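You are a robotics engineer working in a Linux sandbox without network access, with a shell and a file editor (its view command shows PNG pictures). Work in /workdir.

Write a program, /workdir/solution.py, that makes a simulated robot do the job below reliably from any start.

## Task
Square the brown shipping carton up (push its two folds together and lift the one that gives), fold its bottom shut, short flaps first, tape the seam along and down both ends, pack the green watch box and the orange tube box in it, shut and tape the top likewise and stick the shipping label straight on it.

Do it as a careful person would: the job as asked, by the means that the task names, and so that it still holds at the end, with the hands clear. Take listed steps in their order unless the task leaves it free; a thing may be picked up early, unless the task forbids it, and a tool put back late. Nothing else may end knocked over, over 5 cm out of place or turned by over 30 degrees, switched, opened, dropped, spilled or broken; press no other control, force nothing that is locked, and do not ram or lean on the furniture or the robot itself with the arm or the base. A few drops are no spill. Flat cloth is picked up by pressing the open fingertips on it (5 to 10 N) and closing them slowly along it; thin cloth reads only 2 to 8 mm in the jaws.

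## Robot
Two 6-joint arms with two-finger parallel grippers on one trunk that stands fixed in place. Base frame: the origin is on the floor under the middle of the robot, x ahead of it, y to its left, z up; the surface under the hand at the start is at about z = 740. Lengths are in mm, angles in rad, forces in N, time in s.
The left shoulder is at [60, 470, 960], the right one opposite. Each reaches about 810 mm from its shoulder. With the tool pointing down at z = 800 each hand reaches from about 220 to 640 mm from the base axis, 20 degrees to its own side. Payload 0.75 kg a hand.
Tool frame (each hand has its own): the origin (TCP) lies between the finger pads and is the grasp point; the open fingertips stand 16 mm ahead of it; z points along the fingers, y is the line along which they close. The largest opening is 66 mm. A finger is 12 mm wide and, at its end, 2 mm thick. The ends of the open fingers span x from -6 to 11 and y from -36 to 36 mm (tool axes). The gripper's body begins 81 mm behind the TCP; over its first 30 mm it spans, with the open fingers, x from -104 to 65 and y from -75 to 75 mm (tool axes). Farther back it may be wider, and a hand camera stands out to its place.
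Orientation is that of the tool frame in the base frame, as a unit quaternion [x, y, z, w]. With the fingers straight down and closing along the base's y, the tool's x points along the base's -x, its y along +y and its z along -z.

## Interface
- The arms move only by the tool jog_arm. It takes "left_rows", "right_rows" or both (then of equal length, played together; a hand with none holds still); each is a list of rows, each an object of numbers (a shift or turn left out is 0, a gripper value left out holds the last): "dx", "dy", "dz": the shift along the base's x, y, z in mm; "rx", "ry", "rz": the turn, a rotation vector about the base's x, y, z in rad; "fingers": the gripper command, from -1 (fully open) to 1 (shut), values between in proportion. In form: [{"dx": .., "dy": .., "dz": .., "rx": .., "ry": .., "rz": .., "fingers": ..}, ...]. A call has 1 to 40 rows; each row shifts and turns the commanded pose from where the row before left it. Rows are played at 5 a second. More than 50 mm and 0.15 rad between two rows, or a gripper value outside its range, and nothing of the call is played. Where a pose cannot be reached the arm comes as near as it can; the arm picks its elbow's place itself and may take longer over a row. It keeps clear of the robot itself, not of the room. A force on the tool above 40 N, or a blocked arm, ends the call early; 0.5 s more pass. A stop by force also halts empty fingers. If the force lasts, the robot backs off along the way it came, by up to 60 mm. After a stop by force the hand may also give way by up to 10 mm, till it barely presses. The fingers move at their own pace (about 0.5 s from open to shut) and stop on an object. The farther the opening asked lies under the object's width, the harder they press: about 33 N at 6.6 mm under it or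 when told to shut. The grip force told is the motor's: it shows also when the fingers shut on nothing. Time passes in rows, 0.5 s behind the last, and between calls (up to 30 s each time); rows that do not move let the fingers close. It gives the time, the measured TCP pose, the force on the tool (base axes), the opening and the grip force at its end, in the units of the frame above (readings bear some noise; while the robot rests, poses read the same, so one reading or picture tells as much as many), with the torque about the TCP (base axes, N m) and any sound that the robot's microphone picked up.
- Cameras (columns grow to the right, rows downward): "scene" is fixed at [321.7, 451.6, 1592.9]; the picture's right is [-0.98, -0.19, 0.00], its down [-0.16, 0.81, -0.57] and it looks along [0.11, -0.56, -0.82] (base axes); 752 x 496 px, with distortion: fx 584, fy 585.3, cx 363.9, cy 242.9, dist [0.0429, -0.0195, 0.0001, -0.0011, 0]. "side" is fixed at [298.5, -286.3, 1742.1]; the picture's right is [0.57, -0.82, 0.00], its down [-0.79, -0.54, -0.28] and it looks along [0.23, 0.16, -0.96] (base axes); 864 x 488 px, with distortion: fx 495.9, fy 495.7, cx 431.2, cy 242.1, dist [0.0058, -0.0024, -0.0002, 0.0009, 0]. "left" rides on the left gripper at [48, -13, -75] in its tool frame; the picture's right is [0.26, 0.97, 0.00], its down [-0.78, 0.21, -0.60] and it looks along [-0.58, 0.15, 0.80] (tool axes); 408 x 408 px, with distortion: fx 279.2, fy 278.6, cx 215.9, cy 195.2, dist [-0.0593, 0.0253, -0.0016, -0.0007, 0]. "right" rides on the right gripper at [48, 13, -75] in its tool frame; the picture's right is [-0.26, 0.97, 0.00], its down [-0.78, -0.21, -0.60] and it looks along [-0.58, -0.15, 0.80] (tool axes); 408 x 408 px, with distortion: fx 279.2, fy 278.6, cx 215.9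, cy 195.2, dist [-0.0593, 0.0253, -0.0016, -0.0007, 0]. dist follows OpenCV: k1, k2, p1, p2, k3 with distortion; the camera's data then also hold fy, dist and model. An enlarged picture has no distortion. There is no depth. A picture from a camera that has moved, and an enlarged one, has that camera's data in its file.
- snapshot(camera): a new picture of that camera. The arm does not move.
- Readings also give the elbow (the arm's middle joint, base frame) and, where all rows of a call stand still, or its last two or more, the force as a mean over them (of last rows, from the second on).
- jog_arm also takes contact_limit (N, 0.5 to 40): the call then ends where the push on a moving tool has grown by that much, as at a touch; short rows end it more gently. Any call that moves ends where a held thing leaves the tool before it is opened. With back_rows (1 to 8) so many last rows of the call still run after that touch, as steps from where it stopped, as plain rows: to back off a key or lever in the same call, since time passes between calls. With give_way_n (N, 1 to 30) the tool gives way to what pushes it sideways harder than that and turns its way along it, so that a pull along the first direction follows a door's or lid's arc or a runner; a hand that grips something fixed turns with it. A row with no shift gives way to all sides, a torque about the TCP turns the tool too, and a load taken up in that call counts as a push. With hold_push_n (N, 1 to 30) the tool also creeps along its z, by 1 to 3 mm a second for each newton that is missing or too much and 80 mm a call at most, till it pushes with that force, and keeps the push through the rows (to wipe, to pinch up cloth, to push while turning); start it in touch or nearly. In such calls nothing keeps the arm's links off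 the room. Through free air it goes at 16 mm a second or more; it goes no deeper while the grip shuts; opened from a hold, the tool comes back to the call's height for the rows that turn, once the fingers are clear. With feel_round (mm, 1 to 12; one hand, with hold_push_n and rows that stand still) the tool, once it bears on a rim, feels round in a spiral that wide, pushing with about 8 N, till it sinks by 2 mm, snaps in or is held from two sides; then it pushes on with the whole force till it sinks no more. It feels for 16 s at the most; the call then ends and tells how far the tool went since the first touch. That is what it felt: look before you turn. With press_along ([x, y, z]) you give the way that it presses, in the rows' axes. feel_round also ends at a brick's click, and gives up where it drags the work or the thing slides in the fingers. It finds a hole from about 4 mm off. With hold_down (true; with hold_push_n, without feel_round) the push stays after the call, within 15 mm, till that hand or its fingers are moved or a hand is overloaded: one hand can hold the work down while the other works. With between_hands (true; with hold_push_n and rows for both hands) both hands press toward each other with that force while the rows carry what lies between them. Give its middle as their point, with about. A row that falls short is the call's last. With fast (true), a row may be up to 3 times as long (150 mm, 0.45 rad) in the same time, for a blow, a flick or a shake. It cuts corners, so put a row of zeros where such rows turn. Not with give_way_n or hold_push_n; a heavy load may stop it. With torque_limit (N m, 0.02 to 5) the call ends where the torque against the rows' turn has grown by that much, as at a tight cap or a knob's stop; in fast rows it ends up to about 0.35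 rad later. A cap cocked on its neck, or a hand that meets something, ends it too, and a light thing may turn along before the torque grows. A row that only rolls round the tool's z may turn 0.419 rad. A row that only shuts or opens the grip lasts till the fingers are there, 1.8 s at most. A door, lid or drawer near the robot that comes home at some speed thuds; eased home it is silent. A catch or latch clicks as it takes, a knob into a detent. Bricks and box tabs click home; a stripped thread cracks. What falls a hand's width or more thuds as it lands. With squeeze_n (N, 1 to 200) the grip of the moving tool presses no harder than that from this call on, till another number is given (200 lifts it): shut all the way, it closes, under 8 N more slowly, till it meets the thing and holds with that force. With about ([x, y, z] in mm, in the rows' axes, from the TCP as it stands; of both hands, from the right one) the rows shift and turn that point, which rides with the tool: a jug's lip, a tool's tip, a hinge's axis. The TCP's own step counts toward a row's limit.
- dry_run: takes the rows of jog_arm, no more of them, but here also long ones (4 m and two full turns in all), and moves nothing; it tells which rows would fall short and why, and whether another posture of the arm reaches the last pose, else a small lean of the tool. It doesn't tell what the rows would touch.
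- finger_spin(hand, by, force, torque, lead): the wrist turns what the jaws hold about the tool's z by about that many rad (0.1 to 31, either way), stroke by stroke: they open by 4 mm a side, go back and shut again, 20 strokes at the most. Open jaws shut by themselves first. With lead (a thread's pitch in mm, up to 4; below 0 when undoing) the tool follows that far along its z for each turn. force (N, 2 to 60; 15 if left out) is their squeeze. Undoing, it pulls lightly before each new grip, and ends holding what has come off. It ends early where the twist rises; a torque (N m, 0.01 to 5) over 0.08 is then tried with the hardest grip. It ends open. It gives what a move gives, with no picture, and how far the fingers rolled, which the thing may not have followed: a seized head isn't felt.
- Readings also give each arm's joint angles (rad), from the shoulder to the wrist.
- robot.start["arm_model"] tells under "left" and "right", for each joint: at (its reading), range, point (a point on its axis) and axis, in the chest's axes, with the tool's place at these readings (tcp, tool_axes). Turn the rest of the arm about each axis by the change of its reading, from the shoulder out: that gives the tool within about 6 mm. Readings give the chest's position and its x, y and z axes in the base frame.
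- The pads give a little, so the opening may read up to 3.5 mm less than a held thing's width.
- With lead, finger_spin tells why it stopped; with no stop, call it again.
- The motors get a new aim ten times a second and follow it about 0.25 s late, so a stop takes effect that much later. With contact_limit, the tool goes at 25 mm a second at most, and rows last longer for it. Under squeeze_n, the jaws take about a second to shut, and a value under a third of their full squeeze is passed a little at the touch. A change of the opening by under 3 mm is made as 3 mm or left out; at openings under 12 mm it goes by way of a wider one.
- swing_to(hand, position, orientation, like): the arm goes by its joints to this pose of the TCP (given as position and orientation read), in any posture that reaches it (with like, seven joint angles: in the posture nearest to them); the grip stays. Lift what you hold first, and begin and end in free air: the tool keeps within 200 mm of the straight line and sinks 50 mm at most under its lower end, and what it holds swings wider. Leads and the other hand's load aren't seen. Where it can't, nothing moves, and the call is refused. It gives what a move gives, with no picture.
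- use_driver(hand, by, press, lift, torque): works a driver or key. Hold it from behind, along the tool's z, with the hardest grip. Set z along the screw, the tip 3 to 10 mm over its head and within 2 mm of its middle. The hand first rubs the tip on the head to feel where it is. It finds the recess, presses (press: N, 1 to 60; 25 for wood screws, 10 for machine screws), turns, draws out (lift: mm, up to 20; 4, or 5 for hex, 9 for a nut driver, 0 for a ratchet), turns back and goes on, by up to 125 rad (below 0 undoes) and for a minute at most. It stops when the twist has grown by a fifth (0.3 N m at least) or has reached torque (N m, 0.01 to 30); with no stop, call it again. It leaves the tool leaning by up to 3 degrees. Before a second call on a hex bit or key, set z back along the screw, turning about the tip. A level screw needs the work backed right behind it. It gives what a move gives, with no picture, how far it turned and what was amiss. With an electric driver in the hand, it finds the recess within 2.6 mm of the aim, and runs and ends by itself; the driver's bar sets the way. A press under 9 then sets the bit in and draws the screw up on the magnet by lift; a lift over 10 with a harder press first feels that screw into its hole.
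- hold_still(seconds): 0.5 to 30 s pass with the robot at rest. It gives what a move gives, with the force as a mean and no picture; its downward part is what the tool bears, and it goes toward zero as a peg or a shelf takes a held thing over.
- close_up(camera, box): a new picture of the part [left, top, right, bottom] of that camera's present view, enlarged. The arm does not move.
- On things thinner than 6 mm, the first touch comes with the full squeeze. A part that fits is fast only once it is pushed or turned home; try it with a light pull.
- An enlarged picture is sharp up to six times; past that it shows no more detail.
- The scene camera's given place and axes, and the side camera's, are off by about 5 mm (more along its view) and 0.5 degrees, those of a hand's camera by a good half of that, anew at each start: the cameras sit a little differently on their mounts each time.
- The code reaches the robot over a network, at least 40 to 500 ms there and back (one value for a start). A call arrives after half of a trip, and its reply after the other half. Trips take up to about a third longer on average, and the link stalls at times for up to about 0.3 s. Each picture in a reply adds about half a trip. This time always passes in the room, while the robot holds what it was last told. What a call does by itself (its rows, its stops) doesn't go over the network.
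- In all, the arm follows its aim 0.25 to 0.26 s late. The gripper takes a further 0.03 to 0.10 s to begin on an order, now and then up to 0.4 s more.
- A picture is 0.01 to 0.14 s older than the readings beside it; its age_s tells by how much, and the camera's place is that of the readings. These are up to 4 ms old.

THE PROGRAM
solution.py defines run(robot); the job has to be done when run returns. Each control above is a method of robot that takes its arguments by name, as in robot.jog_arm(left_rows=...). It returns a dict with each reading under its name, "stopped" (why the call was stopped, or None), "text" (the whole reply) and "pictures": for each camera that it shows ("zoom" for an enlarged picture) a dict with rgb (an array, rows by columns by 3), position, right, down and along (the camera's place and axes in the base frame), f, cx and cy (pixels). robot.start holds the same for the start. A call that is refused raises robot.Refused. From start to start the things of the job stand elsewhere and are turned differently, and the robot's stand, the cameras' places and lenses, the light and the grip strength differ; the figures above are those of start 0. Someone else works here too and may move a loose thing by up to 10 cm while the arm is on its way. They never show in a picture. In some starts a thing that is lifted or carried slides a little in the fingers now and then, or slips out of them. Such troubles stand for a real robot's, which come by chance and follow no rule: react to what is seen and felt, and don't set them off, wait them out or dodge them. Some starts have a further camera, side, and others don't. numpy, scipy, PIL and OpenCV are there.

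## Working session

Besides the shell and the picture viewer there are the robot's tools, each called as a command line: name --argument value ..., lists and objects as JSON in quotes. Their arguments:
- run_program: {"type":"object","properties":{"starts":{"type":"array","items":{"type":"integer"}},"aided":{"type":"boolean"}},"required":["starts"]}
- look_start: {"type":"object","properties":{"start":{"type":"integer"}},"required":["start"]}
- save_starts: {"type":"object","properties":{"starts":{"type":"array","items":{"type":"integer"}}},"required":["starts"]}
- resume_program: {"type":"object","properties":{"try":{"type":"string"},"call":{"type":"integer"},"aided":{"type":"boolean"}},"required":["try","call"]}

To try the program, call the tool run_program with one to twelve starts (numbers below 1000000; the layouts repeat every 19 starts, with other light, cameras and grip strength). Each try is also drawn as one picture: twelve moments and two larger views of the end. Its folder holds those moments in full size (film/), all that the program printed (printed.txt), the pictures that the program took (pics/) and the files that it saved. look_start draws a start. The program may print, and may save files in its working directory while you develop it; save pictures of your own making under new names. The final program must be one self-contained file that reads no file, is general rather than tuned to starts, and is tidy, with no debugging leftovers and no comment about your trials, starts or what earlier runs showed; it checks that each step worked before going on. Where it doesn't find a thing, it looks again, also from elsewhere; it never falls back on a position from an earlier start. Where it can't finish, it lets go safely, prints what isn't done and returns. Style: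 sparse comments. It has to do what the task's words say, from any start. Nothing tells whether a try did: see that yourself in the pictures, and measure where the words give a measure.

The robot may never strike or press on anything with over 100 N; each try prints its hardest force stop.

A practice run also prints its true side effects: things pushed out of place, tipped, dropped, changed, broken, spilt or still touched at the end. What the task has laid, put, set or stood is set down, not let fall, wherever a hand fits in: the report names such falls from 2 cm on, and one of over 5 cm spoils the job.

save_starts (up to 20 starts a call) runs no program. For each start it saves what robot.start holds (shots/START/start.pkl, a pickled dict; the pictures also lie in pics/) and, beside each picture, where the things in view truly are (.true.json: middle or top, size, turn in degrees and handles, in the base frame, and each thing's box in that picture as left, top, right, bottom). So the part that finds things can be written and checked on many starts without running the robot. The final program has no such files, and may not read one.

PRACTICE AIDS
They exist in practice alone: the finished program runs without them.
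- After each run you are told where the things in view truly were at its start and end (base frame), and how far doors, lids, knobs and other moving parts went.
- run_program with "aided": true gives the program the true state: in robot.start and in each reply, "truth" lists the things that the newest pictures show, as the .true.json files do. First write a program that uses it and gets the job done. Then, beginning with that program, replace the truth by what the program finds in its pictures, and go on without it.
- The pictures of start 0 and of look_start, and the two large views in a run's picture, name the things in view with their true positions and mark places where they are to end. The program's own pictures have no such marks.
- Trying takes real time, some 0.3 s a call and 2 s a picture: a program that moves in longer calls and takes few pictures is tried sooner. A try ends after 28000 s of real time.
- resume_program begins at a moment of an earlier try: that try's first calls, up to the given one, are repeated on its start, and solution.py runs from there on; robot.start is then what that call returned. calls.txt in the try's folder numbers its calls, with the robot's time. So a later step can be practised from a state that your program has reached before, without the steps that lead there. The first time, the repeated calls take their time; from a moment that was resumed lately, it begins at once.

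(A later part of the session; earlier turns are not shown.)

```bash
cd /workdir && ls && ls dev src
```

```text
__pycache__
dev
pics
runs
shots
solution.py
src
start0
v
dev:
base.py
cal1.py
cal2.py
cal3.py
dry1.py
exp.py
exp_025.py
exp_lib.py
jl
lag1.py
lag2.py
lag3.py
lag4.py
lag5.py
lag6.py
lg
mk.sh
mont.py
off.py
off2.py
sim.py
top.py
xlib.py

src:
00_geometry.py
10_motion.py
20_body.py
30_flat.py
```

View /workdir/v/a.png

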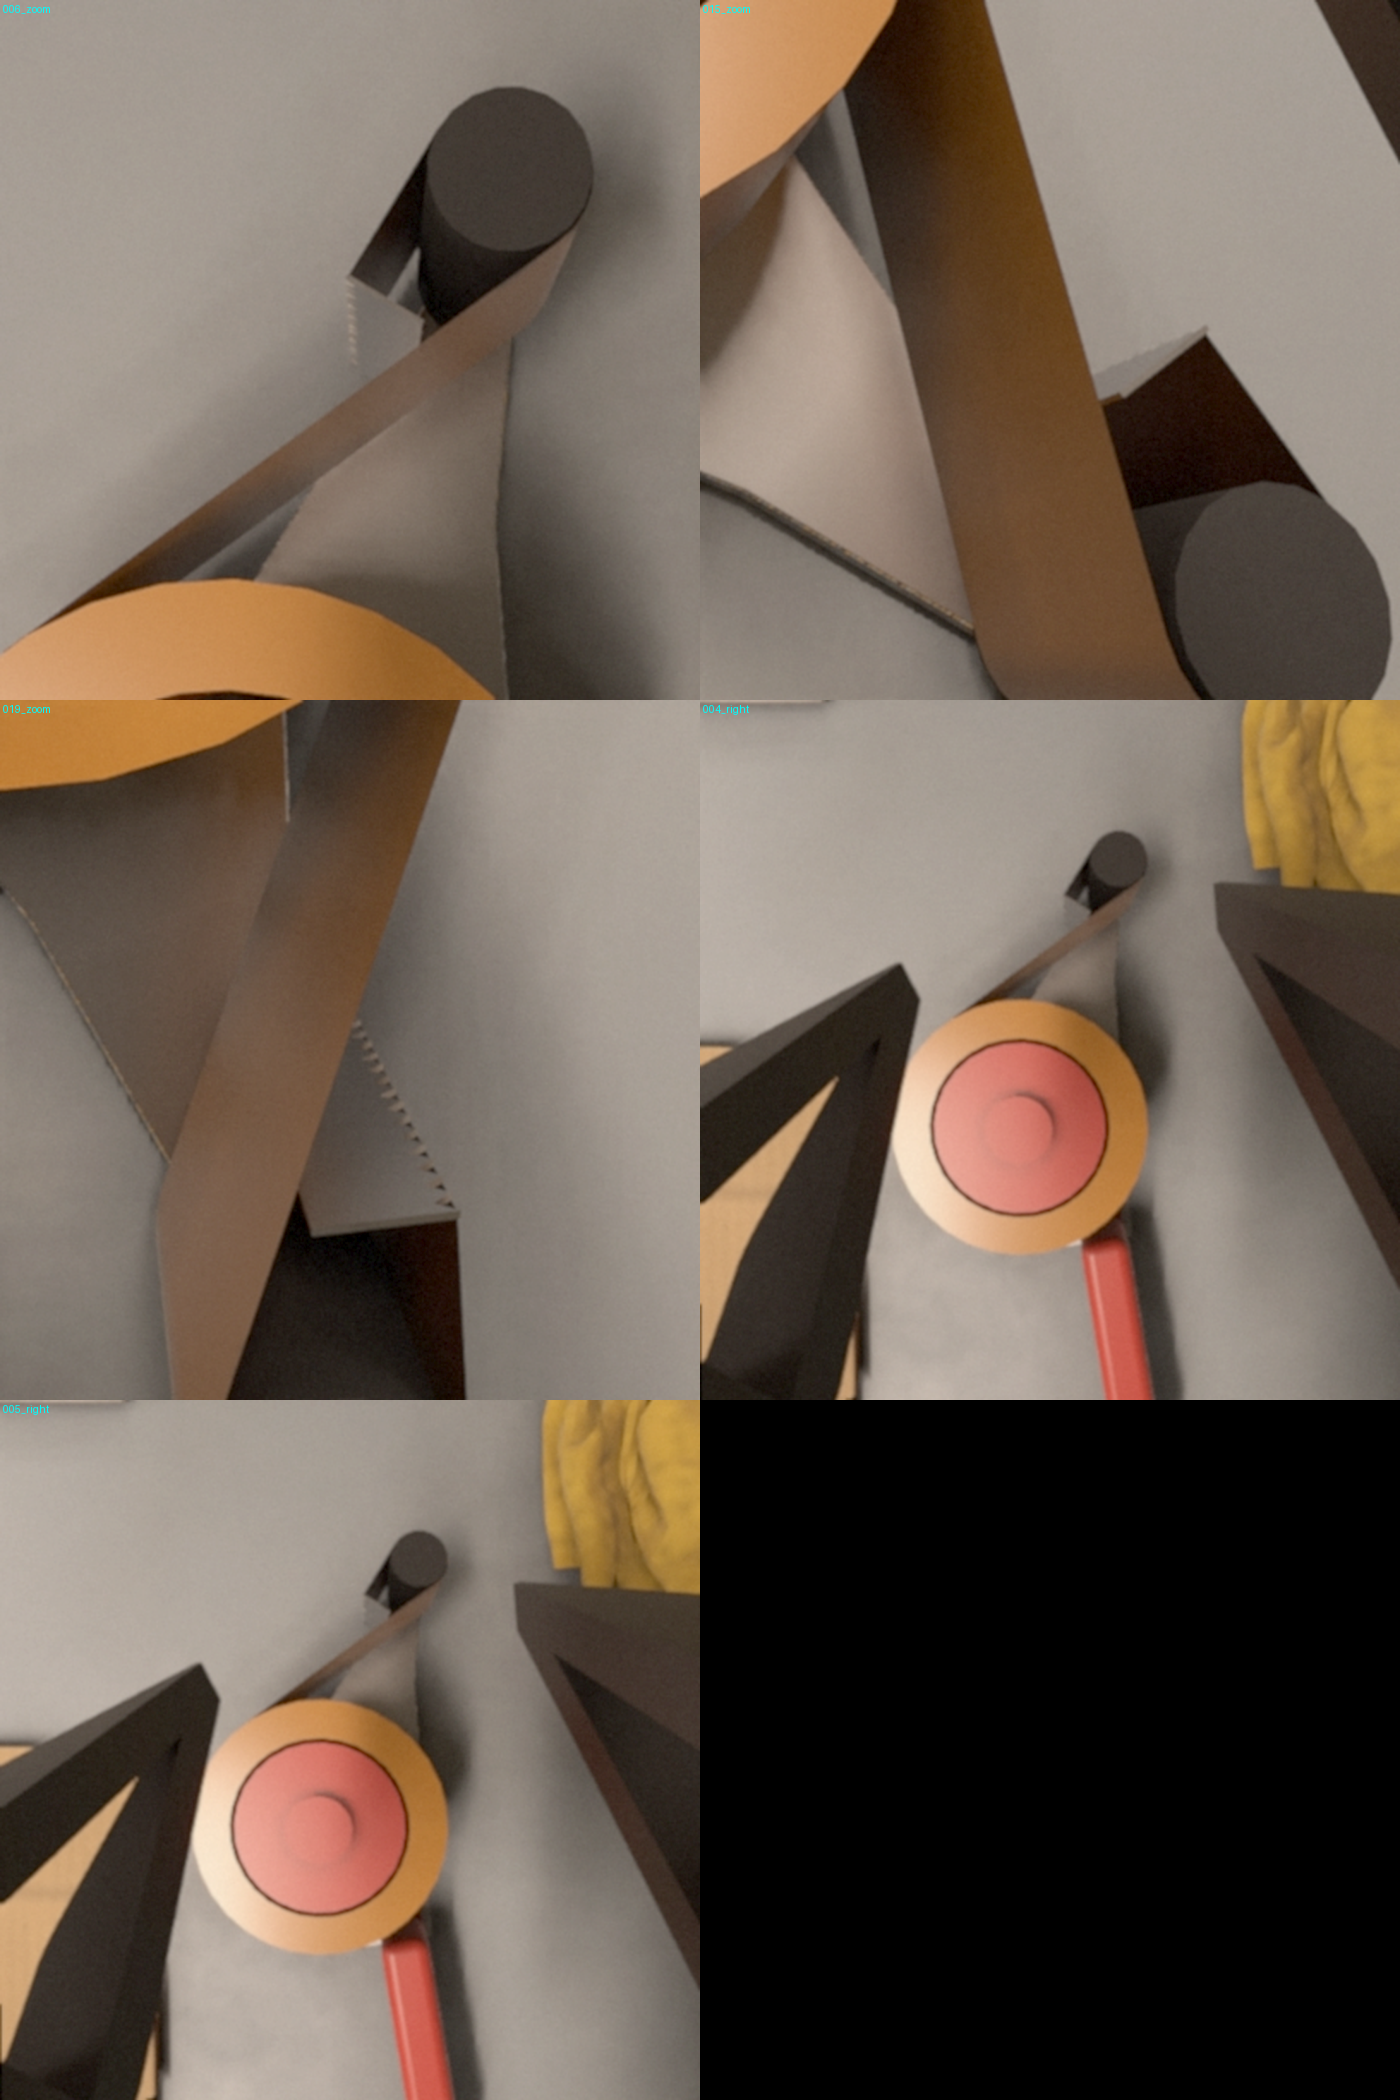

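```bash
cd /workdir && cat src/00_geometry.py src/10_motion.py
```

```text
import math
import numpy as np
import cv2
from scipy.ndimage import map_coordinates
from scipy.optimize import least_squares
from scipy.spatial.transform import Rotation

TABLE = 740.0
X, Y, Z = np.eye(3)
HANDS = ('left', 'right')
OPEN, SHUT = -1.0, 1.0
rad = math.radians


class Trouble(Exception):
    pass


def vec(*a):
    return np.array(a, float)


def norm(v):
    return float(np.linalg.norm(v))


def unit(v):
    return np.asarray(v, float) / norm(v)


def rot(v):
    return cv2.Rodrigues(np.asarray(v, float))[0]


def unrot(R):
    return Rotation.from_matrix(R).as_rotvec()


def rot_y(a):
    c, s = math.cos(a), math.sin(a)
    return np.array([[c, 0, s], [0, 1, 0], [-s, 0, c]])


def rot_z(a):
    c, s = math.cos(a), math.sin(a)
    return np.array([[c, -s, 0], [s, c, 0], [0, 0, 1]])


def wrap(a):
    return (a + math.pi) % (2 * math.pi) - math.pi


def frame(z, y):
    """Tool axes with the fingers along z, closing as nearly along y as they can."""
    z = unit(z)
    y = unit(np.asarray(y, float) - z * np.dot(y, z))
    return np.column_stack([np.cross(y, z), y, z])


class Camera:
    def __init__(self, pic):
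        self.rgb = pic.get('rgb')
        self.pos = np.array(pic['position'], float)
        u, _, v = np.linalg.svd(np.column_stack([pic['right'], pic['down'], pic['along']]))
        self.R = u @ v
        self.K = np.array([[pic['f'], 0, pic['cx']], [0, pic.get('fy', pic['f']), pic['cy']], [0, 0, 1.0]])
        self.dist = np.array(pic.get('dist', np.zeros(5)), float)

    def at(self, pos, R):
        c = Camera.__new__(Camera)
        c.__dict__.update(self.__dict__, pos=pos, R=R)
        return c

    def project(self, P):
        c = (np.asarray(P, float) - self.pos) @ self.R
        z = np.maximum(c[..., 2], 1e-3)
        x, y = np.clip(c[..., 0] / z, -3, 3), np.clip(c[..., 1] / z, -3, 3)
        k1, k2, p1, p2, k3 = self.dist
        r2 = np.minimum(x * x + y * y, 1.5)
        s = 1 + r2 * (k1 + r2 * (k2 + r2 * k3))
        u = x * s + 2 * p1 * x * y + p2 * (r2 + 2 * x * x)
        v = y * s + p1 * (r2 + 2 * y * y) + 2 * p2 * x * y
        return np.stack([u * self.K[0, 0] + self.K[0, 2], v * self.K[1, 1] + self.K[1, 2]], -1)

    def rays(self, uv):
        uv = np.asarray(uv, float)
        n = cv2.undistortPoints(uv.reshape(-1, 1, 2), self.K, self.dist).reshape(-1, 2)
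        d = np.c_[n, np.ones(len(n))] @ self.R.T
        return (d / np.linalg.norm(d, axis=1, keepdims=True)).reshape(uv.shape[:-1] + (3,))

    def on_level(self, uv, z):
        d = self.rays(uv)
        return self.pos + d * ((z - self.pos[2]) / d[..., 2])[..., None]

    def inside(self, uv, margin=0):
        h, w = self.rgb.shape[:2]
        return (uv.min(-1) >= margin) & (uv[..., 0] <= w - 1 - margin) & (uv[..., 1] <= h - 1 - margin)


class Arm:
    """One arm. Poses are true ones: the readings corrected by err, which the cameras find."""
    UPPER, FORE, HAND = vec(59.55, 0, 300), 300.0, 199.8
    LOW = vec(-3.05, -1.81, 0.035, -3.05, -1.83, -3.05)
    HIGH = vec(3.05, 1.22, 3.10, 3.05, 2.19, 3.05)
    STIFF = vec(80, 480, 400, 65, 85, 15) * 1000  # N mm a rad
    FRICTION = vec(1.7, 10.5, 5, 2.7, 3.3, 2) / 1000

    def __init__(self, name, start):
        side = 1 if name == 'left' else -1
        self.name = name
        self.shoulder = np.array(start['chest position']) + vec(60, 470 * side, 0)
        self.sign = vec(-side, 1, 1, -side, 1, -side)
        self.err = np.zeros(17)  # joint offsets, base shift, base tilt, camera shift, camera turn
        self.slack = np.zeros(6)
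        self.tip = np.zeros(3)  # the point of the tool that presses
        self.read(start)
        self.resync()
        self.mount = None
        if name in start.get('pictures', {}):
            cam = Camera(start['pictures'][name])
            p, R = self.chain(self.q)[:2]
            self.mount = R.T @ (cam.pos - p), R.T @ cam.R

    def read(self, reply):
        n = self.name
        q = np.array(reply[n + '_joint angles'])[[0, 1, 3, 4, 5, 6]]
        self.q = self.joints(np.array(reply[n + '_position']), Rotation.from_quat(reply[n + '_orientation']).as_matrix(), q)[0]
        if abs(self.q - q).max() > 0.02:
            self.q = q
        self.force = np.array(reply[n + '_force'])
        self.opening = reply[n + '_opening']

    def resync(self):
        self.bias = np.zeros(6)
        self.aim = self.chain(self.q + self.sag(self.q) + self.FRICTION * self.slack)[:2]
        self.goal_q, self.load = self.q.copy(), np.zeros(3)

    def chain(self, q):
        a = q * self.sign
        R = rot_z(a[0]) @ rot_y(a[1])
        elbow = self.shoulder + R @ self.UPPER
        R = R @ rot_y(a[2])
        wrist = elbow + R[:, 2] * self.FORE
        R = R @ rot_z(a[3]) @ rot_y(a[4]) @ rot_z(a[5])
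        return wrist + R[:, 2] * self.HAND, R, elbow, wrist

    def sag(self, q):
        p, R, elbow, wrist = self.chain(q)
        out = rot_z(q[0] * self.sign[0])[:, 0]
        hand = p + R @ vec(-15, 0, -100) - wrist
        moment = np.cross(hand, -Z) @ unit(wrist - elbow) * self.sign[3]
        return vec(0, -4 - 0.029 * (wrist - self.shoulder) @ out,
                   5.7 - 0.047 * (wrist - elbow) @ out - 0.033 * hand @ out, -0.067 * moment, 0, 0) / 1000

    def jacobian(self, q, tip):
        points = [p + R @ tip for p, R, _, _ in map(self.chain, q + np.vstack([np.zeros(6), 1e-4 * np.eye(6)]))]
        return (np.array(points[1:]) - points[0]).T / 1e-4

    def joints(self, p, R, near):
        """Joint angles for a pose, nearest to near, and the room left to their limits (rad)."""
        d = p - R[:, 2] * self.HAND - self.shoulder
        upper, slant = norm(self.UPPER), math.atan2(self.UPPER[0], self.UPPER[2])
        c = (d @ d - upper ** 2 - self.FORE ** 2) / (2 * upper * self.FORE)
        bend = math.acos(min(1, max(-1, c)))
        a0 = math.atan2(d[1], d[0])
        a1 = math.atan2(math.hypot(d[0], d[1]), d[2]) - slant
        a1 -= math.atan2(self.FORE * math.sin(bend), upper + self.FORE * math.cos(bend))
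        M = (rot_z(a0) @ rot_y(a1 + bend + slant)).T @ R
        both = [self.sign * vec(a0, a1, bend + slant, math.atan2(s * M[1, 2], s * M[0, 2]),
                                s * math.acos(min(1, max(-1, M[2, 2]))), math.atan2(s * M[2, 1], -s * M[2, 0]))
                for s in (1, -1)]
        q = min((near + wrap(q - near) for q in both), key=lambda q: abs(q - near).sum() + 2 * (q[4] * near[4] < 0))
        return q, min((q - self.LOW).min(), (self.HIGH - q).min(), 2 * (1 - c))

    def place(self, q, err=None):
        e = self.err if err is None else err
        p, R = self.chain(q + e[:6])[:2]
        B = rot([e[9], e[10], 0])
        return B @ (p - self.shoulder) + self.shoulder + e[6:9], B @ R

    def solve(self, p, R, near=None):
        e = self.err
        B = rot([e[9], e[10], 0]).T
        near = self.goal_q if near is None else near
        q, room = self.joints(B @ (p - self.shoulder - e[6:9]) + self.shoulder, B @ R, near + e[:6])
        q = q - e[:6]
        return q, min(room, (q - self.LOW).min(), (self.HIGH - q).min())

    def trace(self, poses, q):
        """Follows the poses from posture q: the least room to a limit or to a straight wrist (rad), and the last posture."""
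        least = 1.0
        for (p0, R0), (p1, R1) in zip(poses[:1] + poses, poses):
            r = unrot(R1 @ R0.T)
            n = math.ceil(max(norm(p1 - p0) / 60, norm(r) / 0.25, 0.5))
            for t in np.arange(1, n + 1) / n:
                q, room = self.solve(p0 + t * (p1 - p0), rot(t * r) @ R0, q)
                least = min(least, room, abs(q[4] + self.err[4]) - 0.25, abs(q[4]) - 0.2)
        return least, q

    def posture(self, poses):
        """The best posture in which to begin these poses, and its room."""
        q = self.solve(*poses[0], vec(0, 0.3, 1.3, 0, 1.2, 0))[0]
        other = self.solve(*poses[0], np.r_[q[:3], wrap(q[3] + math.pi), -q[4], wrap(q[5] + math.pi)])[0]
        tried = [(q, self.trace(poses, q)[0]) for q in (q, other)]
        return max(tried, key=lambda t: min(t[1], 0.15) - 0.01 * abs(t[0] - self.goal_q).sum() - 0.01 * abs(t[0][3]))

    def camera(self, q, err=None):
        e = self.err if err is None else err
        p, R = self.place(q, e)
        return p + R @ (self.mount[0] + e[11:14]), R @ rot(e[14:17]) @ self.mount[1]

    @property
    def pose(self):
        return self.place(self.q)

    @property
    def goal(self):
        return self.place(self.goal_q)

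    @property
    def point(self):
        return self.pose[0] + self.pose[1] @ self.tip

    @property
    def lag(self):
        return self.goal[0] + self.goal[1] @ self.tip - self.point

    def more(self, axes=np.eye(3), most=20):
        """The load that would make up the tip's present lag along these axes."""
        A = np.atleast_2d(axes)
        J = self.jacobian(self.q, self.tip)
        f = self.load + A.T @ A @ np.linalg.inv(J / self.STIFF @ J.T + 0.2 * np.eye(3)) @ A.T @ A @ self.lag
        along = A.T @ A @ f
        return f - along * max(0, 1 - most / max(norm(along), 1e-6))

    def lead(self, q, load):
        strain = load @ self.jacobian(q, self.tip) / self.STIFF if load.any() else 0
        return self.sag(q) + self.FRICTION * self.slack + strain

    def row(self, q, load):
        """The jog row that brings the joints to q, with their sag and friction made up for."""
        self.slack = np.clip(self.slack + (q - self.goal_q) / 0.002, -1, 1)
        self.bias *= math.exp(-abs(q - self.goal_q).max() / 0.5)
        p, R = self.chain(q + self.lead(q, load) + self.bias)[:2]
        d, r = p - self.aim[0], unrot(R @ self.aim[1].T)
        k = min(1, 49 / max(norm(d), 1), 0.147 / max(norm(r), 0.01))
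        self.aim = self.aim[0] + k * d, rot(k * r) @ self.aim[1]
        self.goal_q, self.load = q, load
        return dict(zip(('dx', 'dy', 'dz', 'rx', 'ry', 'rz'), map(float, k * np.r_[d, r])))


def past_straight_wrist(q0, way):
    """The way, with the wrist's rolls held still wherever it bends through straight."""
    for q1 in way:
        if q0[4] * q1[4] < 0:
            t = q0[4] / (q0[4] - q1[4])
            for q in (q0, q1):
                yield np.r_[(q0 + t * (q1 - q0))[:4], math.copysign(0.22, q[4]), (q0 + t * (q1 - q0))[5]]
        yield q1
        q0 = q1


class Rig:
    def __init__(self, robot):
        self.robot = robot
        self.arms = {h: Arm(h, robot.start) for h in HANDS}
        self.left, self.right = self.arms['left'], self.arms['right']
        self.fixed = {n: Camera(p) for n, p in robot.start.get('pictures', {}).items() if n not in HANDS}
        self.fixed_err = {n: np.zeros(6) for n in self.fixed}

    def heard(self, reply):
        if 'left_position' in reply:
            for arm in self.arms.values():
                arm.read(reply)
        return reply

    def play(self, joints, grips=None, loads=None, ramp=3, **options):
        """joints: arm -> joint angles row by row; grips: arm -> gripper value; loads: arm -> force to press with."""
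        n = max(map(len, joints.values()))
        share = np.minimum(1, np.arange(1, n + 1) / min(n, ramp))[:, None]
        loads = {arm: (loads or {}).get(arm, arm.load) for arm in joints}
        loads = {arm: f if np.ndim(f) == 2 else arm.load + share * (f - arm.load) for arm, f in loads.items()}
        for first in range(0, n, 40):
            rows = {}
            for arm, qs in joints.items():
                grip = np.broadcast_to((grips or {}).get(arm, np.nan), n)
                rows[arm.name + '_rows'] = [
                    dict(arm.row(qs[min(i, len(qs) - 1)], loads[arm][i]), **({} if np.isnan(grip[i]) else {'fingers': float(grip[i])}))
                    for i in range(first, min(n, first + 40))]
            reply = self.heard(self.robot.jog_arm(**rows, **options))
            why = reply['stopped'] or ('out of reach' if 'out of reach' in reply['text'] else None)
            if why:
                for arm in self.arms.values():
                    if arm in joints or 'now the measured' in why:
                        arm.resync()
                return why
        return None

    def move(self, ways, grips=None, loads=None, step=30, turn=0.1, rest=0, **options):
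        """ways: arm -> poses (p, R), joined by straight lines; the arms' lists run in step. A load is one force, or one a pose."""
        at, ends = {arm: arm.goal for arm in ways}, [0]
        joints = {arm: [arm.goal_q] for arm in ways}
        for i in range(max(map(len, ways.values()))):
            legs = {}
            for arm, way in ways.items():
                p, R = (old if new is None else new for old, new in zip(at[arm], way[min(i, len(way) - 1)]))
                legs[arm] = at[arm], p - at[arm][0], unrot(R @ at[arm][1].T)
                at[arm] = np.asarray(p, float), R
            n = max(math.ceil(max(norm(d) / step, norm(r) / turn, 0.01) - 1e-6) for _, d, r in legs.values())
            for arm, ((p, R), d, r) in legs.items():
                for t in np.arange(1, n + 1) / n:
                    q, room = arm.solve(p + t * d, rot(t * r) @ R, joints[arm][-1])
                    if room < 0:
                        raise Trouble('the %s hand cannot reach %s' % (arm.name, np.round(p + t * d)))
                    joints[arm].append(q)
            ends.append(ends[-1] + n)
        rows = np.arange(1, ends[-1] + rest + 1)
        loads = {arm: f if np.ndim(f) == 1 else np.column_stack([np.interp(rows, ends, c) for c in np.vstack([arm.load, f]).T])
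                 for arm, f in (loads or {}).items()}
        return self.play({arm: qs[1:] + qs[-1:] * rest for arm, qs in joints.items()}, grips, loads, **options)

    def go(self, arm, p=None, R=None, grip=None, **options):
        return self.move({arm: [(p, R)]}, None if grip is None else {arm: grip}, **options)

    def shift(self, arm, d, **options):
        return self.go(arm, arm.goal[0] + d, **options)

    def sweep(self, ways, grips=None):
        """ways: arm -> joint angles, joined by straight lines in joint space."""
        joints = {}
        for arm, way in ways.items():
            joints[arm], q0 = [], arm.goal_q
            for q1 in past_straight_wrist(q0, way):
                fine = [arm.chain(q0 + (q1 - q0) * t)[:2] for t in np.linspace(0, 1, 9)]
                n = max(max(norm(b[0] - a[0]) / 38, norm(unrot(b[1] @ a[1].T)) / 0.125) for a, b in zip(fine, fine[1:]))
                n = max(1, math.ceil(max(8 * n, abs(q1 - q0).max() / 0.2)))
                joints[arm] += [q0 + (q1 - q0) * t for t in np.arange(1, n + 1) / n]
                q0 = q1
        return self.play(joints, grips)

    def settle(self, *arms, within=1.2, tries=3):
        """In free air: close in on the goal."""
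        for _ in range(tries):
            off = [a for a in arms if norm(a.pose[0] - a.goal[0]) > within]
            if not off:
                break
            goals = {a: [a.goal_q] for a in off}
            for a in off:
                aimed = a.joints(*a.aim, a.q)[0]
                a.bias = aimed - a.q - a.lead(a.q, a.load)
                a.goal_q = a.q.copy()
            self.play(goals)

    def look(self, name):
        """A picture, with its camera at the true place."""
        cam = Camera(self.heard(self.robot.snapshot(camera=name))['pictures'][name])
        if name in HANDS:
            arm = self.arms[name]
            R = cam.R @ arm.mount[1].T
            cam.q = arm.joints(cam.pos - R @ arm.mount[0], R, arm.q)[0]
            return cam.at(*arm.camera(cam.q))
        self.fixed[name] = cam
        return self.corrected(name, cam)

    def corrected(self, name, cam, err=None):
        e = self.fixed_err[name] if err is None else err
        return cam.at(cam.pos + e[:3], rot(e[3:]) @ cam.R)

    def zoom(self, name, P, half):
        """An enlarged picture from a fixed camera of half mm around P."""
        cam = self.corrected(name, self.fixed[name])
        h, w = cam.rgb.shape[:2]
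        s = min(half * cam.K[0, 0] / norm(P - cam.pos), h / 2)
        u, v = np.clip(cam.project(P), s, (w - s, h - s))
        box = [int(u - s), int(v - s), int(u + s), int(v + s)]
        return self.corrected(name, Camera(self.heard(self.robot.close_up(camera=name, box=box))['pictures']['zoom']))
```

```bash
cd /workdir && cat src/20_body.py src/30_flat.py dev/xlib.py
```

```text
def corners(x, y, z):
    return np.array([(a, b, c) for a in x for b in y for c in z], float)


def hand_parts(arm, opening=None):
    """The hand as convex parts, each given by its corners in the tool frame."""
    half = (arm.opening if opening is None else opening) / 2
    side = 1 if arm.name == 'left' else -1
    finger = np.vstack([corners((-6, 6), (0, 2), (16,)), corners((-22, 22), (0, 32), (-32,)),
                        corners((-32, 32), (0, 38), (-81,))]) + half * Y
    return [finger, finger * (1, -1, 1), corners((-35, 35), (-75, 75), (-130, -70)),
            corners((35, 66), (-13 * side - 16, -13 * side + 16), (-98, -66)),
            corners((-120, -35), (-30, 30), (-145, -85)), corners((-35, 35), (-40, 40), (-225, -130))]


def arm_parts(arm, q=None):
    """The whole arm as convex parts in the base frame."""
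    q = arm.q if q is None else q
    p, R = arm.place(q)
    elbow, wrist = arm.chain(q + arm.err[:6])[2:]
    ball = np.vstack([np.eye(3), -np.eye(3), corners(*[(-0.58, 0.58)] * 3)])
    links = [(arm.shoulder, 75, elbow, 75), (elbow, 60, wrist, 50)]
    return [p + c @ R.T for c in hand_parts(arm)] + [np.vstack([a + r * ball, b + s * ball]) for a, r, b, s in links]


def paint(cam, parts, margin=0):
    """The pixels that these convex parts cover."""
    mask = np.zeros(cam.rgb.shape[:2], np.uint8)
    for P in parts:
        depth = (P - cam.pos) @ cam.R[:, 2] - 12
        if depth.max() > 0:
            A, B, a, b = P[depth > 0], P[depth <= 0], depth[depth > 0], depth[depth <= 0]
            t = (a[:, None] / (a[:, None] - b))[..., None]
            P = np.vstack([A, (A[:, None] + t * (B - A[:, None])).reshape(-1, 3)])
            c = (P - cam.pos) @ cam.R
            uv = c[:, :2] / c[:, 2:] * np.diag(cam.K)[:2] + cam.K[:2, 2]
            cv2.fillConvexPoly(mask, cv2.convexHull(np.round(uv).astype(np.int32)), 1)
    return cv2.dilate(mask, np.ones((2 * margin + 1,) * 2)) > 0


LONG, SHORT, HEIGHT, FLAP, CARD = 210.0, 150.0, 106.0, 76.0, 3.5
SPAN = LONG + SHORT


def warmth(cam, blur=0.7):
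    rgb = cam.rgb.astype(np.float32)
    return cv2.GaussianBlur(rgb[..., 0] - rgb[..., 2], (0, 0), blur)


def sample(image, uv, order=1):
    return map_coordinates(image, [uv[..., 1], uv[..., 0]], order=order)


def flat_outline():
    """Points on the flat carton's edges and their inward normals. x runs from the low fold to the raised one."""
    edges = [((0, -49), (0, 49), (1, 0)), ((SPAN, -53), (SPAN, 53), (-1, 0))]
    for s in (1, -1):
        edges += [((3, 129 * s), (147, 129 * s), (0, -s)), ((153, 129 * s), (357, 129 * s), (0, -s)),
                  ((3, 56 * s), (3, 125 * s), (1, 0)), ((357, 56 * s), (357, 129 * s), (-1, 0)),
                  ((147, 56 * s), (147, 125 * s), (-1, 0)), ((153, 56 * s), (153, 125 * s), (1, 0))]
    rows = []
    for a, b, n in edges:
        for x, y in np.linspace(a, b, int(math.dist(a, b) / 7) + 2)[1:-1]:
            rows.append([x, y, CARD if x < SHORT and abs(y) > 128 else min(12.2, 7 + x * 5.2 / SHORT), *n, 0])
    return np.array(rows)[:, :3], np.array(rows)[:, 3:]


def on_table(pose, P):
    return vec(pose[0], pose[1], TABLE) + P @ rot_z(pose[2]).T


def find_steps(cam, image, free, P, inward, along, reach, least=12):
    """Where the picture steps up across each model edge point: pixels, normals, and which were found."""
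    u = cam.project(P)
    t = cam.project(P + along) - u
    t /= np.linalg.norm(t, axis=1, keepdims=True) + 1e-9
    n = np.c_[-t[:, 1], t[:, 0]]
    n *= np.sign(((cam.project(P + inward) - u) * n).sum(1))[:, None]
    s = np.arange(-reach - 1, reach + 1.1, 0.5)
    line = u[:, None] + s[:, None] * n[:, None]
    f = sum(sample(image, line + k * t[:, None]) for k in (-1, 0, 1)) / 3
    ok = sample(free, line, 0) > 0
    g = (f[:, 4:] - f[:, :-4]) * (ok[:, 4:] & ok[:, :-4])
    i, r = np.clip(g.argmax(1), 1, g.shape[1] - 2), np.arange(len(u))
    a, b, c = g[r, i - 1], g[r, i], g[r, i + 1]
    d = s[2:-2][i] + 0.5 * np.clip(0.5 * (a - c) / np.minimum(a - 2 * b + c, -1e-6), -1, 1)
    return u + d[:, None] * n, n, (b > least) & (a > 0) & (c > 0) & ok[:, len(s) // 2]


def free_view(rig, cam, margin=5):
    own = [arm for arm in rig.arms.values() if norm(arm.pose[0] - cam.pos) < 120]
    free = ~paint(cam, [P for arm in rig.arms.values() for P in arm_parts(arm)[:2 if arm in own else None]], margin)
    free[:2] = free[-2:] = free[:, :2] = free[:, -2:] = False
    return free.astype(np.uint8)


def match_flat(cam, free, pose, wide):
    """Fits the flat carton's outline in one picture, up to wide pixels from where it is expected."""
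    E, N = flat_outline()
    P, N = on_table(pose, E), N @ rot_z(pose[2]).T
    image, soft = warmth(cam), warmth(cam, 1.5)
    u, inner, outer = cam.project(P), cam.project(P + 3 * N), cam.project(P - 3 * N)
    middle = cam.K[:2, 2]
    shifts = corners(*[np.arange(-wide, wide + 1, 3)] * 2, (0,))[:, None, :2]
    best = -1, None
    for a in np.radians(np.arange(-8, 9, 2)) * min(1, wide / 30):
        def turned(uv):
            return (uv - middle) @ rot_z(a)[:2, :2].T + middle + shifts
        A, B = turned(inner), turned(outer)
        score = (np.clip(sample(soft, A, 0) - sample(soft, B, 0), -10, 30) * sample(free, A, 0) * sample(free, B, 0)).sum(1)
        if score.max() > best[0]:
            best = score.max(), turned(u)[score.argmax()]

    def moved(x):
        return cam.at(cam.pos + x[:3], rot(x[3:] / 300) @ cam.R)

    if best[1] is None or cam.inside(u).sum() < 30:
        return None
    seen = cam.inside(u)
    x = least_squares(lambda x: np.r_[(moved(x).project(P[seen]) - best[1][seen]).ravel(), 2 * x[:3]], np.zeros(6)).x
    for reach in (8, 6, 4, 3, 2):
        q, n, good = find_steps(moved(x), image, free, P, N, np.cross(N, Z), reach)
        if good.sum() < 40:
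            return None
        x = least_squares(lambda x: np.r_[((moved(x).project(P[good]) - q[good]) * n[good]).sum(1), 0.02 * x],
                          x, loss='cauchy', f_scale=0.6).x
    good &= abs(((moved(x).project(P) - q) * n).sum(1)) < 1.2
    if good.sum() < max(40, 0.55 * (sample(free, moved(x).project(P), 0) > 0).sum()):
        return None
    return E[good], q[good], n[good]


def hand_clear(arm, q, floor=TABLE + 125, far=650):
    p, R = arm.place(q)
    P = p + np.vstack(hand_parts(arm, 66)) @ R.T
    return P[:, 2].min() > floor and P[:, 0].min() > 175 and (P[:, 0] - 0.5 * (P[:, 2] - floor)).max() < far


def way_clear(arm, q0, q1, **limits):
    return all(hand_clear(arm, q0 + (q1 - q0) * t, **limits) for t in np.linspace(0, 1, 14)[1:])


ERR_SPREAD = np.r_[[rad(3.5)] * 6, [5.0] * 3, [rad(0.4)] * 2, [2.0] * 3, [rad(0.3)] * 3]


def choose_views(arm, target, count, rng):
    """Postures whose camera looks at target and which together tell most about the arm's errors."""
    views = []
    for _ in range(4000):
        along = rot_z(rng.uniform(-math.pi, math.pi)) @ rot_y(rng.uniform(0, 0.85)) @ -Z
        C = frame(along, rng.normal(size=3))
        R = C @ arm.mount[1].T
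        p = target - rng.uniform(290, 380) * (along - 0.12 * C[:, 1]) - R @ arm.mount[0]
        q, room = arm.solve(p, R, vec(0.8, 0.3, 1.2, 0, 1.2, 0))
        if room > 0.02 and q[4] > 0.4 and abs(q[3]) < 1.5 and hand_clear(arm, q, TABLE + 145, 630):
            p0, R0 = arm.camera(q)
            moves = [arm.camera(q, arm.err + 0.01 * d) for d in np.diag(ERR_SPREAD)]
            J = np.array([np.r_[p1 - p0, 300 * unrot(R1 @ R0.T)] for p1, R1 in moves]).T / 0.01
            views.append((q, J.T @ J))
            if len(views) > 120:
                break
    chosen, known = [], np.eye(17)
    while views and len(chosen) < count:
        q, gain = views.pop(int(np.argmax([np.linalg.slogdet(known + g)[1] for _, g in views])))
        chosen.append(q)
        known = known + gain
    return chosen


def adjust(rig, pose, sights, pull=0.0):
    """Fits the arms' and cameras' errors and the carton's pose to all edge points; gives the misfit of each picture."""
    names = list(rig.fixed)
    spread = np.r_[ERR_SPREAD, ERR_SPREAD, np.tile([4, 4, 4, rad(0.4), rad(0.4), rad(0.4)], len(names)), 100, 100, 1]
    if pull:
        spread[-3:] = pull, pull, pull / 100

    def misfits(x):
        x, out = x * spread, []
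        for name, cam, (E, q, n) in sights:
            if name in HANDS:
                k = 17 * HANDS.index(name)
                cam = cam.at(*rig.arms[name].camera(cam.q, x[k:k + 17]))
            else:
                k = 34 + 6 * names.index(name)
                cam = rig.corrected(name, cam, x[k:k + 6])
            out.append(((cam.project(on_table(pose + x[-3:], E)) - q) * n).sum(1))
        return out

    x = np.r_[rig.left.err, rig.right.err, np.ravel([rig.fixed_err[n] for n in names]), 0, 0, 0] / spread
    for loss in ('linear', 'soft_l1'):
        x = least_squares(lambda x: np.r_[np.concatenate(misfits(x)), x * 1.0], x, loss=loss, f_scale=1.0, max_nfev=12).x
    out, x = misfits(x), x * spread
    rig.left.err, rig.right.err = x[:17], x[17:34]
    rig.fixed_err = dict(zip(names, x[34:-3].reshape(-1, 6)))
    return pose + x[-3:], [float(np.sqrt(np.mean(e ** 2))) for e in out]


import pickle, time
np.set_printoptions(precision=1, suppress=True, linewidth=200)
_log = []


def print(*a):
    _log.append(' '.join(str(x) for x in a))
    open('log.txt', 'w').write('\n'.join(_log) + '\n')


TR = {}
_heard = Rig.heard


def heard(self, r):
    for t in (r.get('truth') or []):
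        TR[t['name'].replace('brown shipping ', '')] = t
    if 'left_position' in r:
        self.last = r
        self.calls = getattr(self, 'calls', 0) + 1
        extra = [l for l in r['text'].split('\n') if not l.startswith(('left_', 'right_', 'chest', 'time_s', 'left joints', 'right joints', 'truth'))]
        if any(extra) and self.calls > 1:
            print('  NOTE', ' / '.join(extra)[:260])
    return _heard(self, r)


Rig.heard = heard


def show(rig, arm, tag=''):
    p, R = arm.pose
    print(tag, arm.name[0], 't=%.0f' % rig.last['time_s'], p, 'lag', arm.goal[0] - p, 'a%.1f' % np.degrees(norm(unrot(R @ arm.goal[1].T))), 'F', arm.force, 'op', arm.opening)


def state(tag=''):
    s = ' '.join('%s=%.0f' % (''.join(w[0] for w in n.split()[1:]), t['now']) for n, t in sorted(TR.items()) if 'now' in t)
    c = TR.get('carton', {})
    print(tag, '|', c.get('centre'), c.get('yaw'), c.get('tilt'), s)


def true_flat():
    c = TR['carton']; a = rad(c['yaw'])
    return vec(c['centre'][0] - 105 * math.cos(a), c['centre'][1] - 105 * math.sin(a), a)


DOWN = frame(-Z, Y)
PARK = {'left': vec(330, 430, 1050), 'right': vec(330, -560, 1080)}


def park(rig, *arms):
    rig.sweep({a: [a.solve(PARK[a.name], DOWN, vec(0, 0, 1.5, 0, 1.5, 0))[0]] for a in arms})


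def xcalibrate(rig):
    pose = true_flat(); rng = np.random.default_rng(1); sights = []
    park(rig, rig.left, rig.right)
    for n in list(rig.fixed):
        cam = rig.look(n); m = match_flat(cam, free_view(rig, cam), pose, 9)
        print(n, m and len(m[0]))
        if m: sights.append((n, cam, m))
    for arm in (rig.left, rig.right):
        views = choose_views(arm, on_table(pose, vec(180, 0, 0)), 6, rng)
        home = arm.goal_q
        while views:
            q = views.pop(int(np.argmin([abs(v - arm.goal_q).sum() for v in views])))
            rig.sweep({arm: [q] if way_clear(arm, arm.goal_q, q) else [home, q]})
            cam = rig.look(arm.name); m = match_flat(cam, free_view(rig, cam), pose, 48)
            show(rig, arm, m and len(m[0]))
            if m: sights.append((arm.name, cam, m))
        park(rig, arm)
    pose, mis = adjust(rig, pose, sights, 0.1)
    print(pose, np.round(mis, 2).tolist())
    for a in (rig.left, rig.right):
        print(np.degrees(a.err[:6]), a.err[6:9], np.degrees(a.err[9:11]), a.err[11:14], np.degrees(a.err[14:]))
    print(rig.fixed_err)
    for a in (rig.left, rig.right): a.goal_q = a.goal_q
    pickle.dump(dict(err={h: a.err for h, a in rig.arms.items()}, mount={h: a.mount for h, a in rig.arms.items()}, fixed_err=rig.fixed_err, fixed={n: dict(c.__dict__, rgb=None, shape=c.rgb.shape) for n, c in rig.fixed.items()}), open('calib.pkl', 'wb'))
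    return pose


def xrig(robot, calib=None):
    rig = Rig(robot); rig.heard(robot.start)
    if calib:
        d = pickle.loads(calib)
        for h, a in rig.arms.items():
            a.err, a.mount = d['err'][h], d['mount'][h]
        rig.fixed_err = d['fixed_err']
        for n, c in d['fixed'].items():
            cam = Camera.__new__(Camera); cam.__dict__.update(c); cam.rgb = np.zeros(c['shape'], np.uint8); rig.fixed[n] = cam
    return rig


JL = []


def jlog(rig, arm):
    """commanded-minus-read joint angles against the joint torques that the wrench reading implies"""
    qa = arm.joints(*arm.aim, arm.q)[0]
    R0 = arm.chain(arm.q)[1]
    Jw = np.array([unrot(arm.chain(arm.q + 1e-4 * e)[1] @ R0.T) for e in np.eye(6)]).T / 1e-4
    tau = arm.force @ arm.jacobian(arm.q, np.zeros(3)) / 1000 + np.array(rig.last[arm.name + '_torque']) @ Jw
    JL.append((arm.name, qa - arm.q - arm.sag(arm.q), tau, arm.q))
    pickle.dump(JL, open('jl.pkl', 'wb'))


def ang(n):
    return TR['carton ' + n]['now']


def tip_pose(P, R, t):
    return np.asarray(P, float) - R @ t, R


def pointing(d, pitch):
    return unit(d) * math.cos(pitch) - Z * math.sin(pitch)


NEAR = vec(0.6, 0.4, 1.3, 0, 1.2, 0)


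def chisel(d, pitch, flip=1):
    """closing axis in the vertical plane"""
    return frame(pointing(d, rad(pitch)), flip * pointing(d, rad(pitch - 90)))


def fork(d, pitch, flip=1):
    """closing axis level; flip=1: hand camera underneath"""
    return frame(pointing(d, rad(pitch)), flip * np.cross(Z, unit(d)))


def angs():
    return ' '.join('%s=%.0f' % (''.join(w[0] for w in n.split()[1:]), t['now']) for n, t in sorted(TR.items()) if 'now' in t and (abs(t['now']) > 0.5 and 'back wall' not in n))


def begin(rig, ways, grips=None):
    qs = {}
    for arm, way in ways.items():
        q, room = arm.posture(way)
        print('posture', arm.name, q, 'room %.2f' % room)
        qs[arm] = [q]
    why = rig.sweep(qs, grips)
    for arm in ways:
        if abs(arm.q - qs[arm][0]).max() > 0.15: print('  POSTURE OFF', arm.name, arm.q, why)
```

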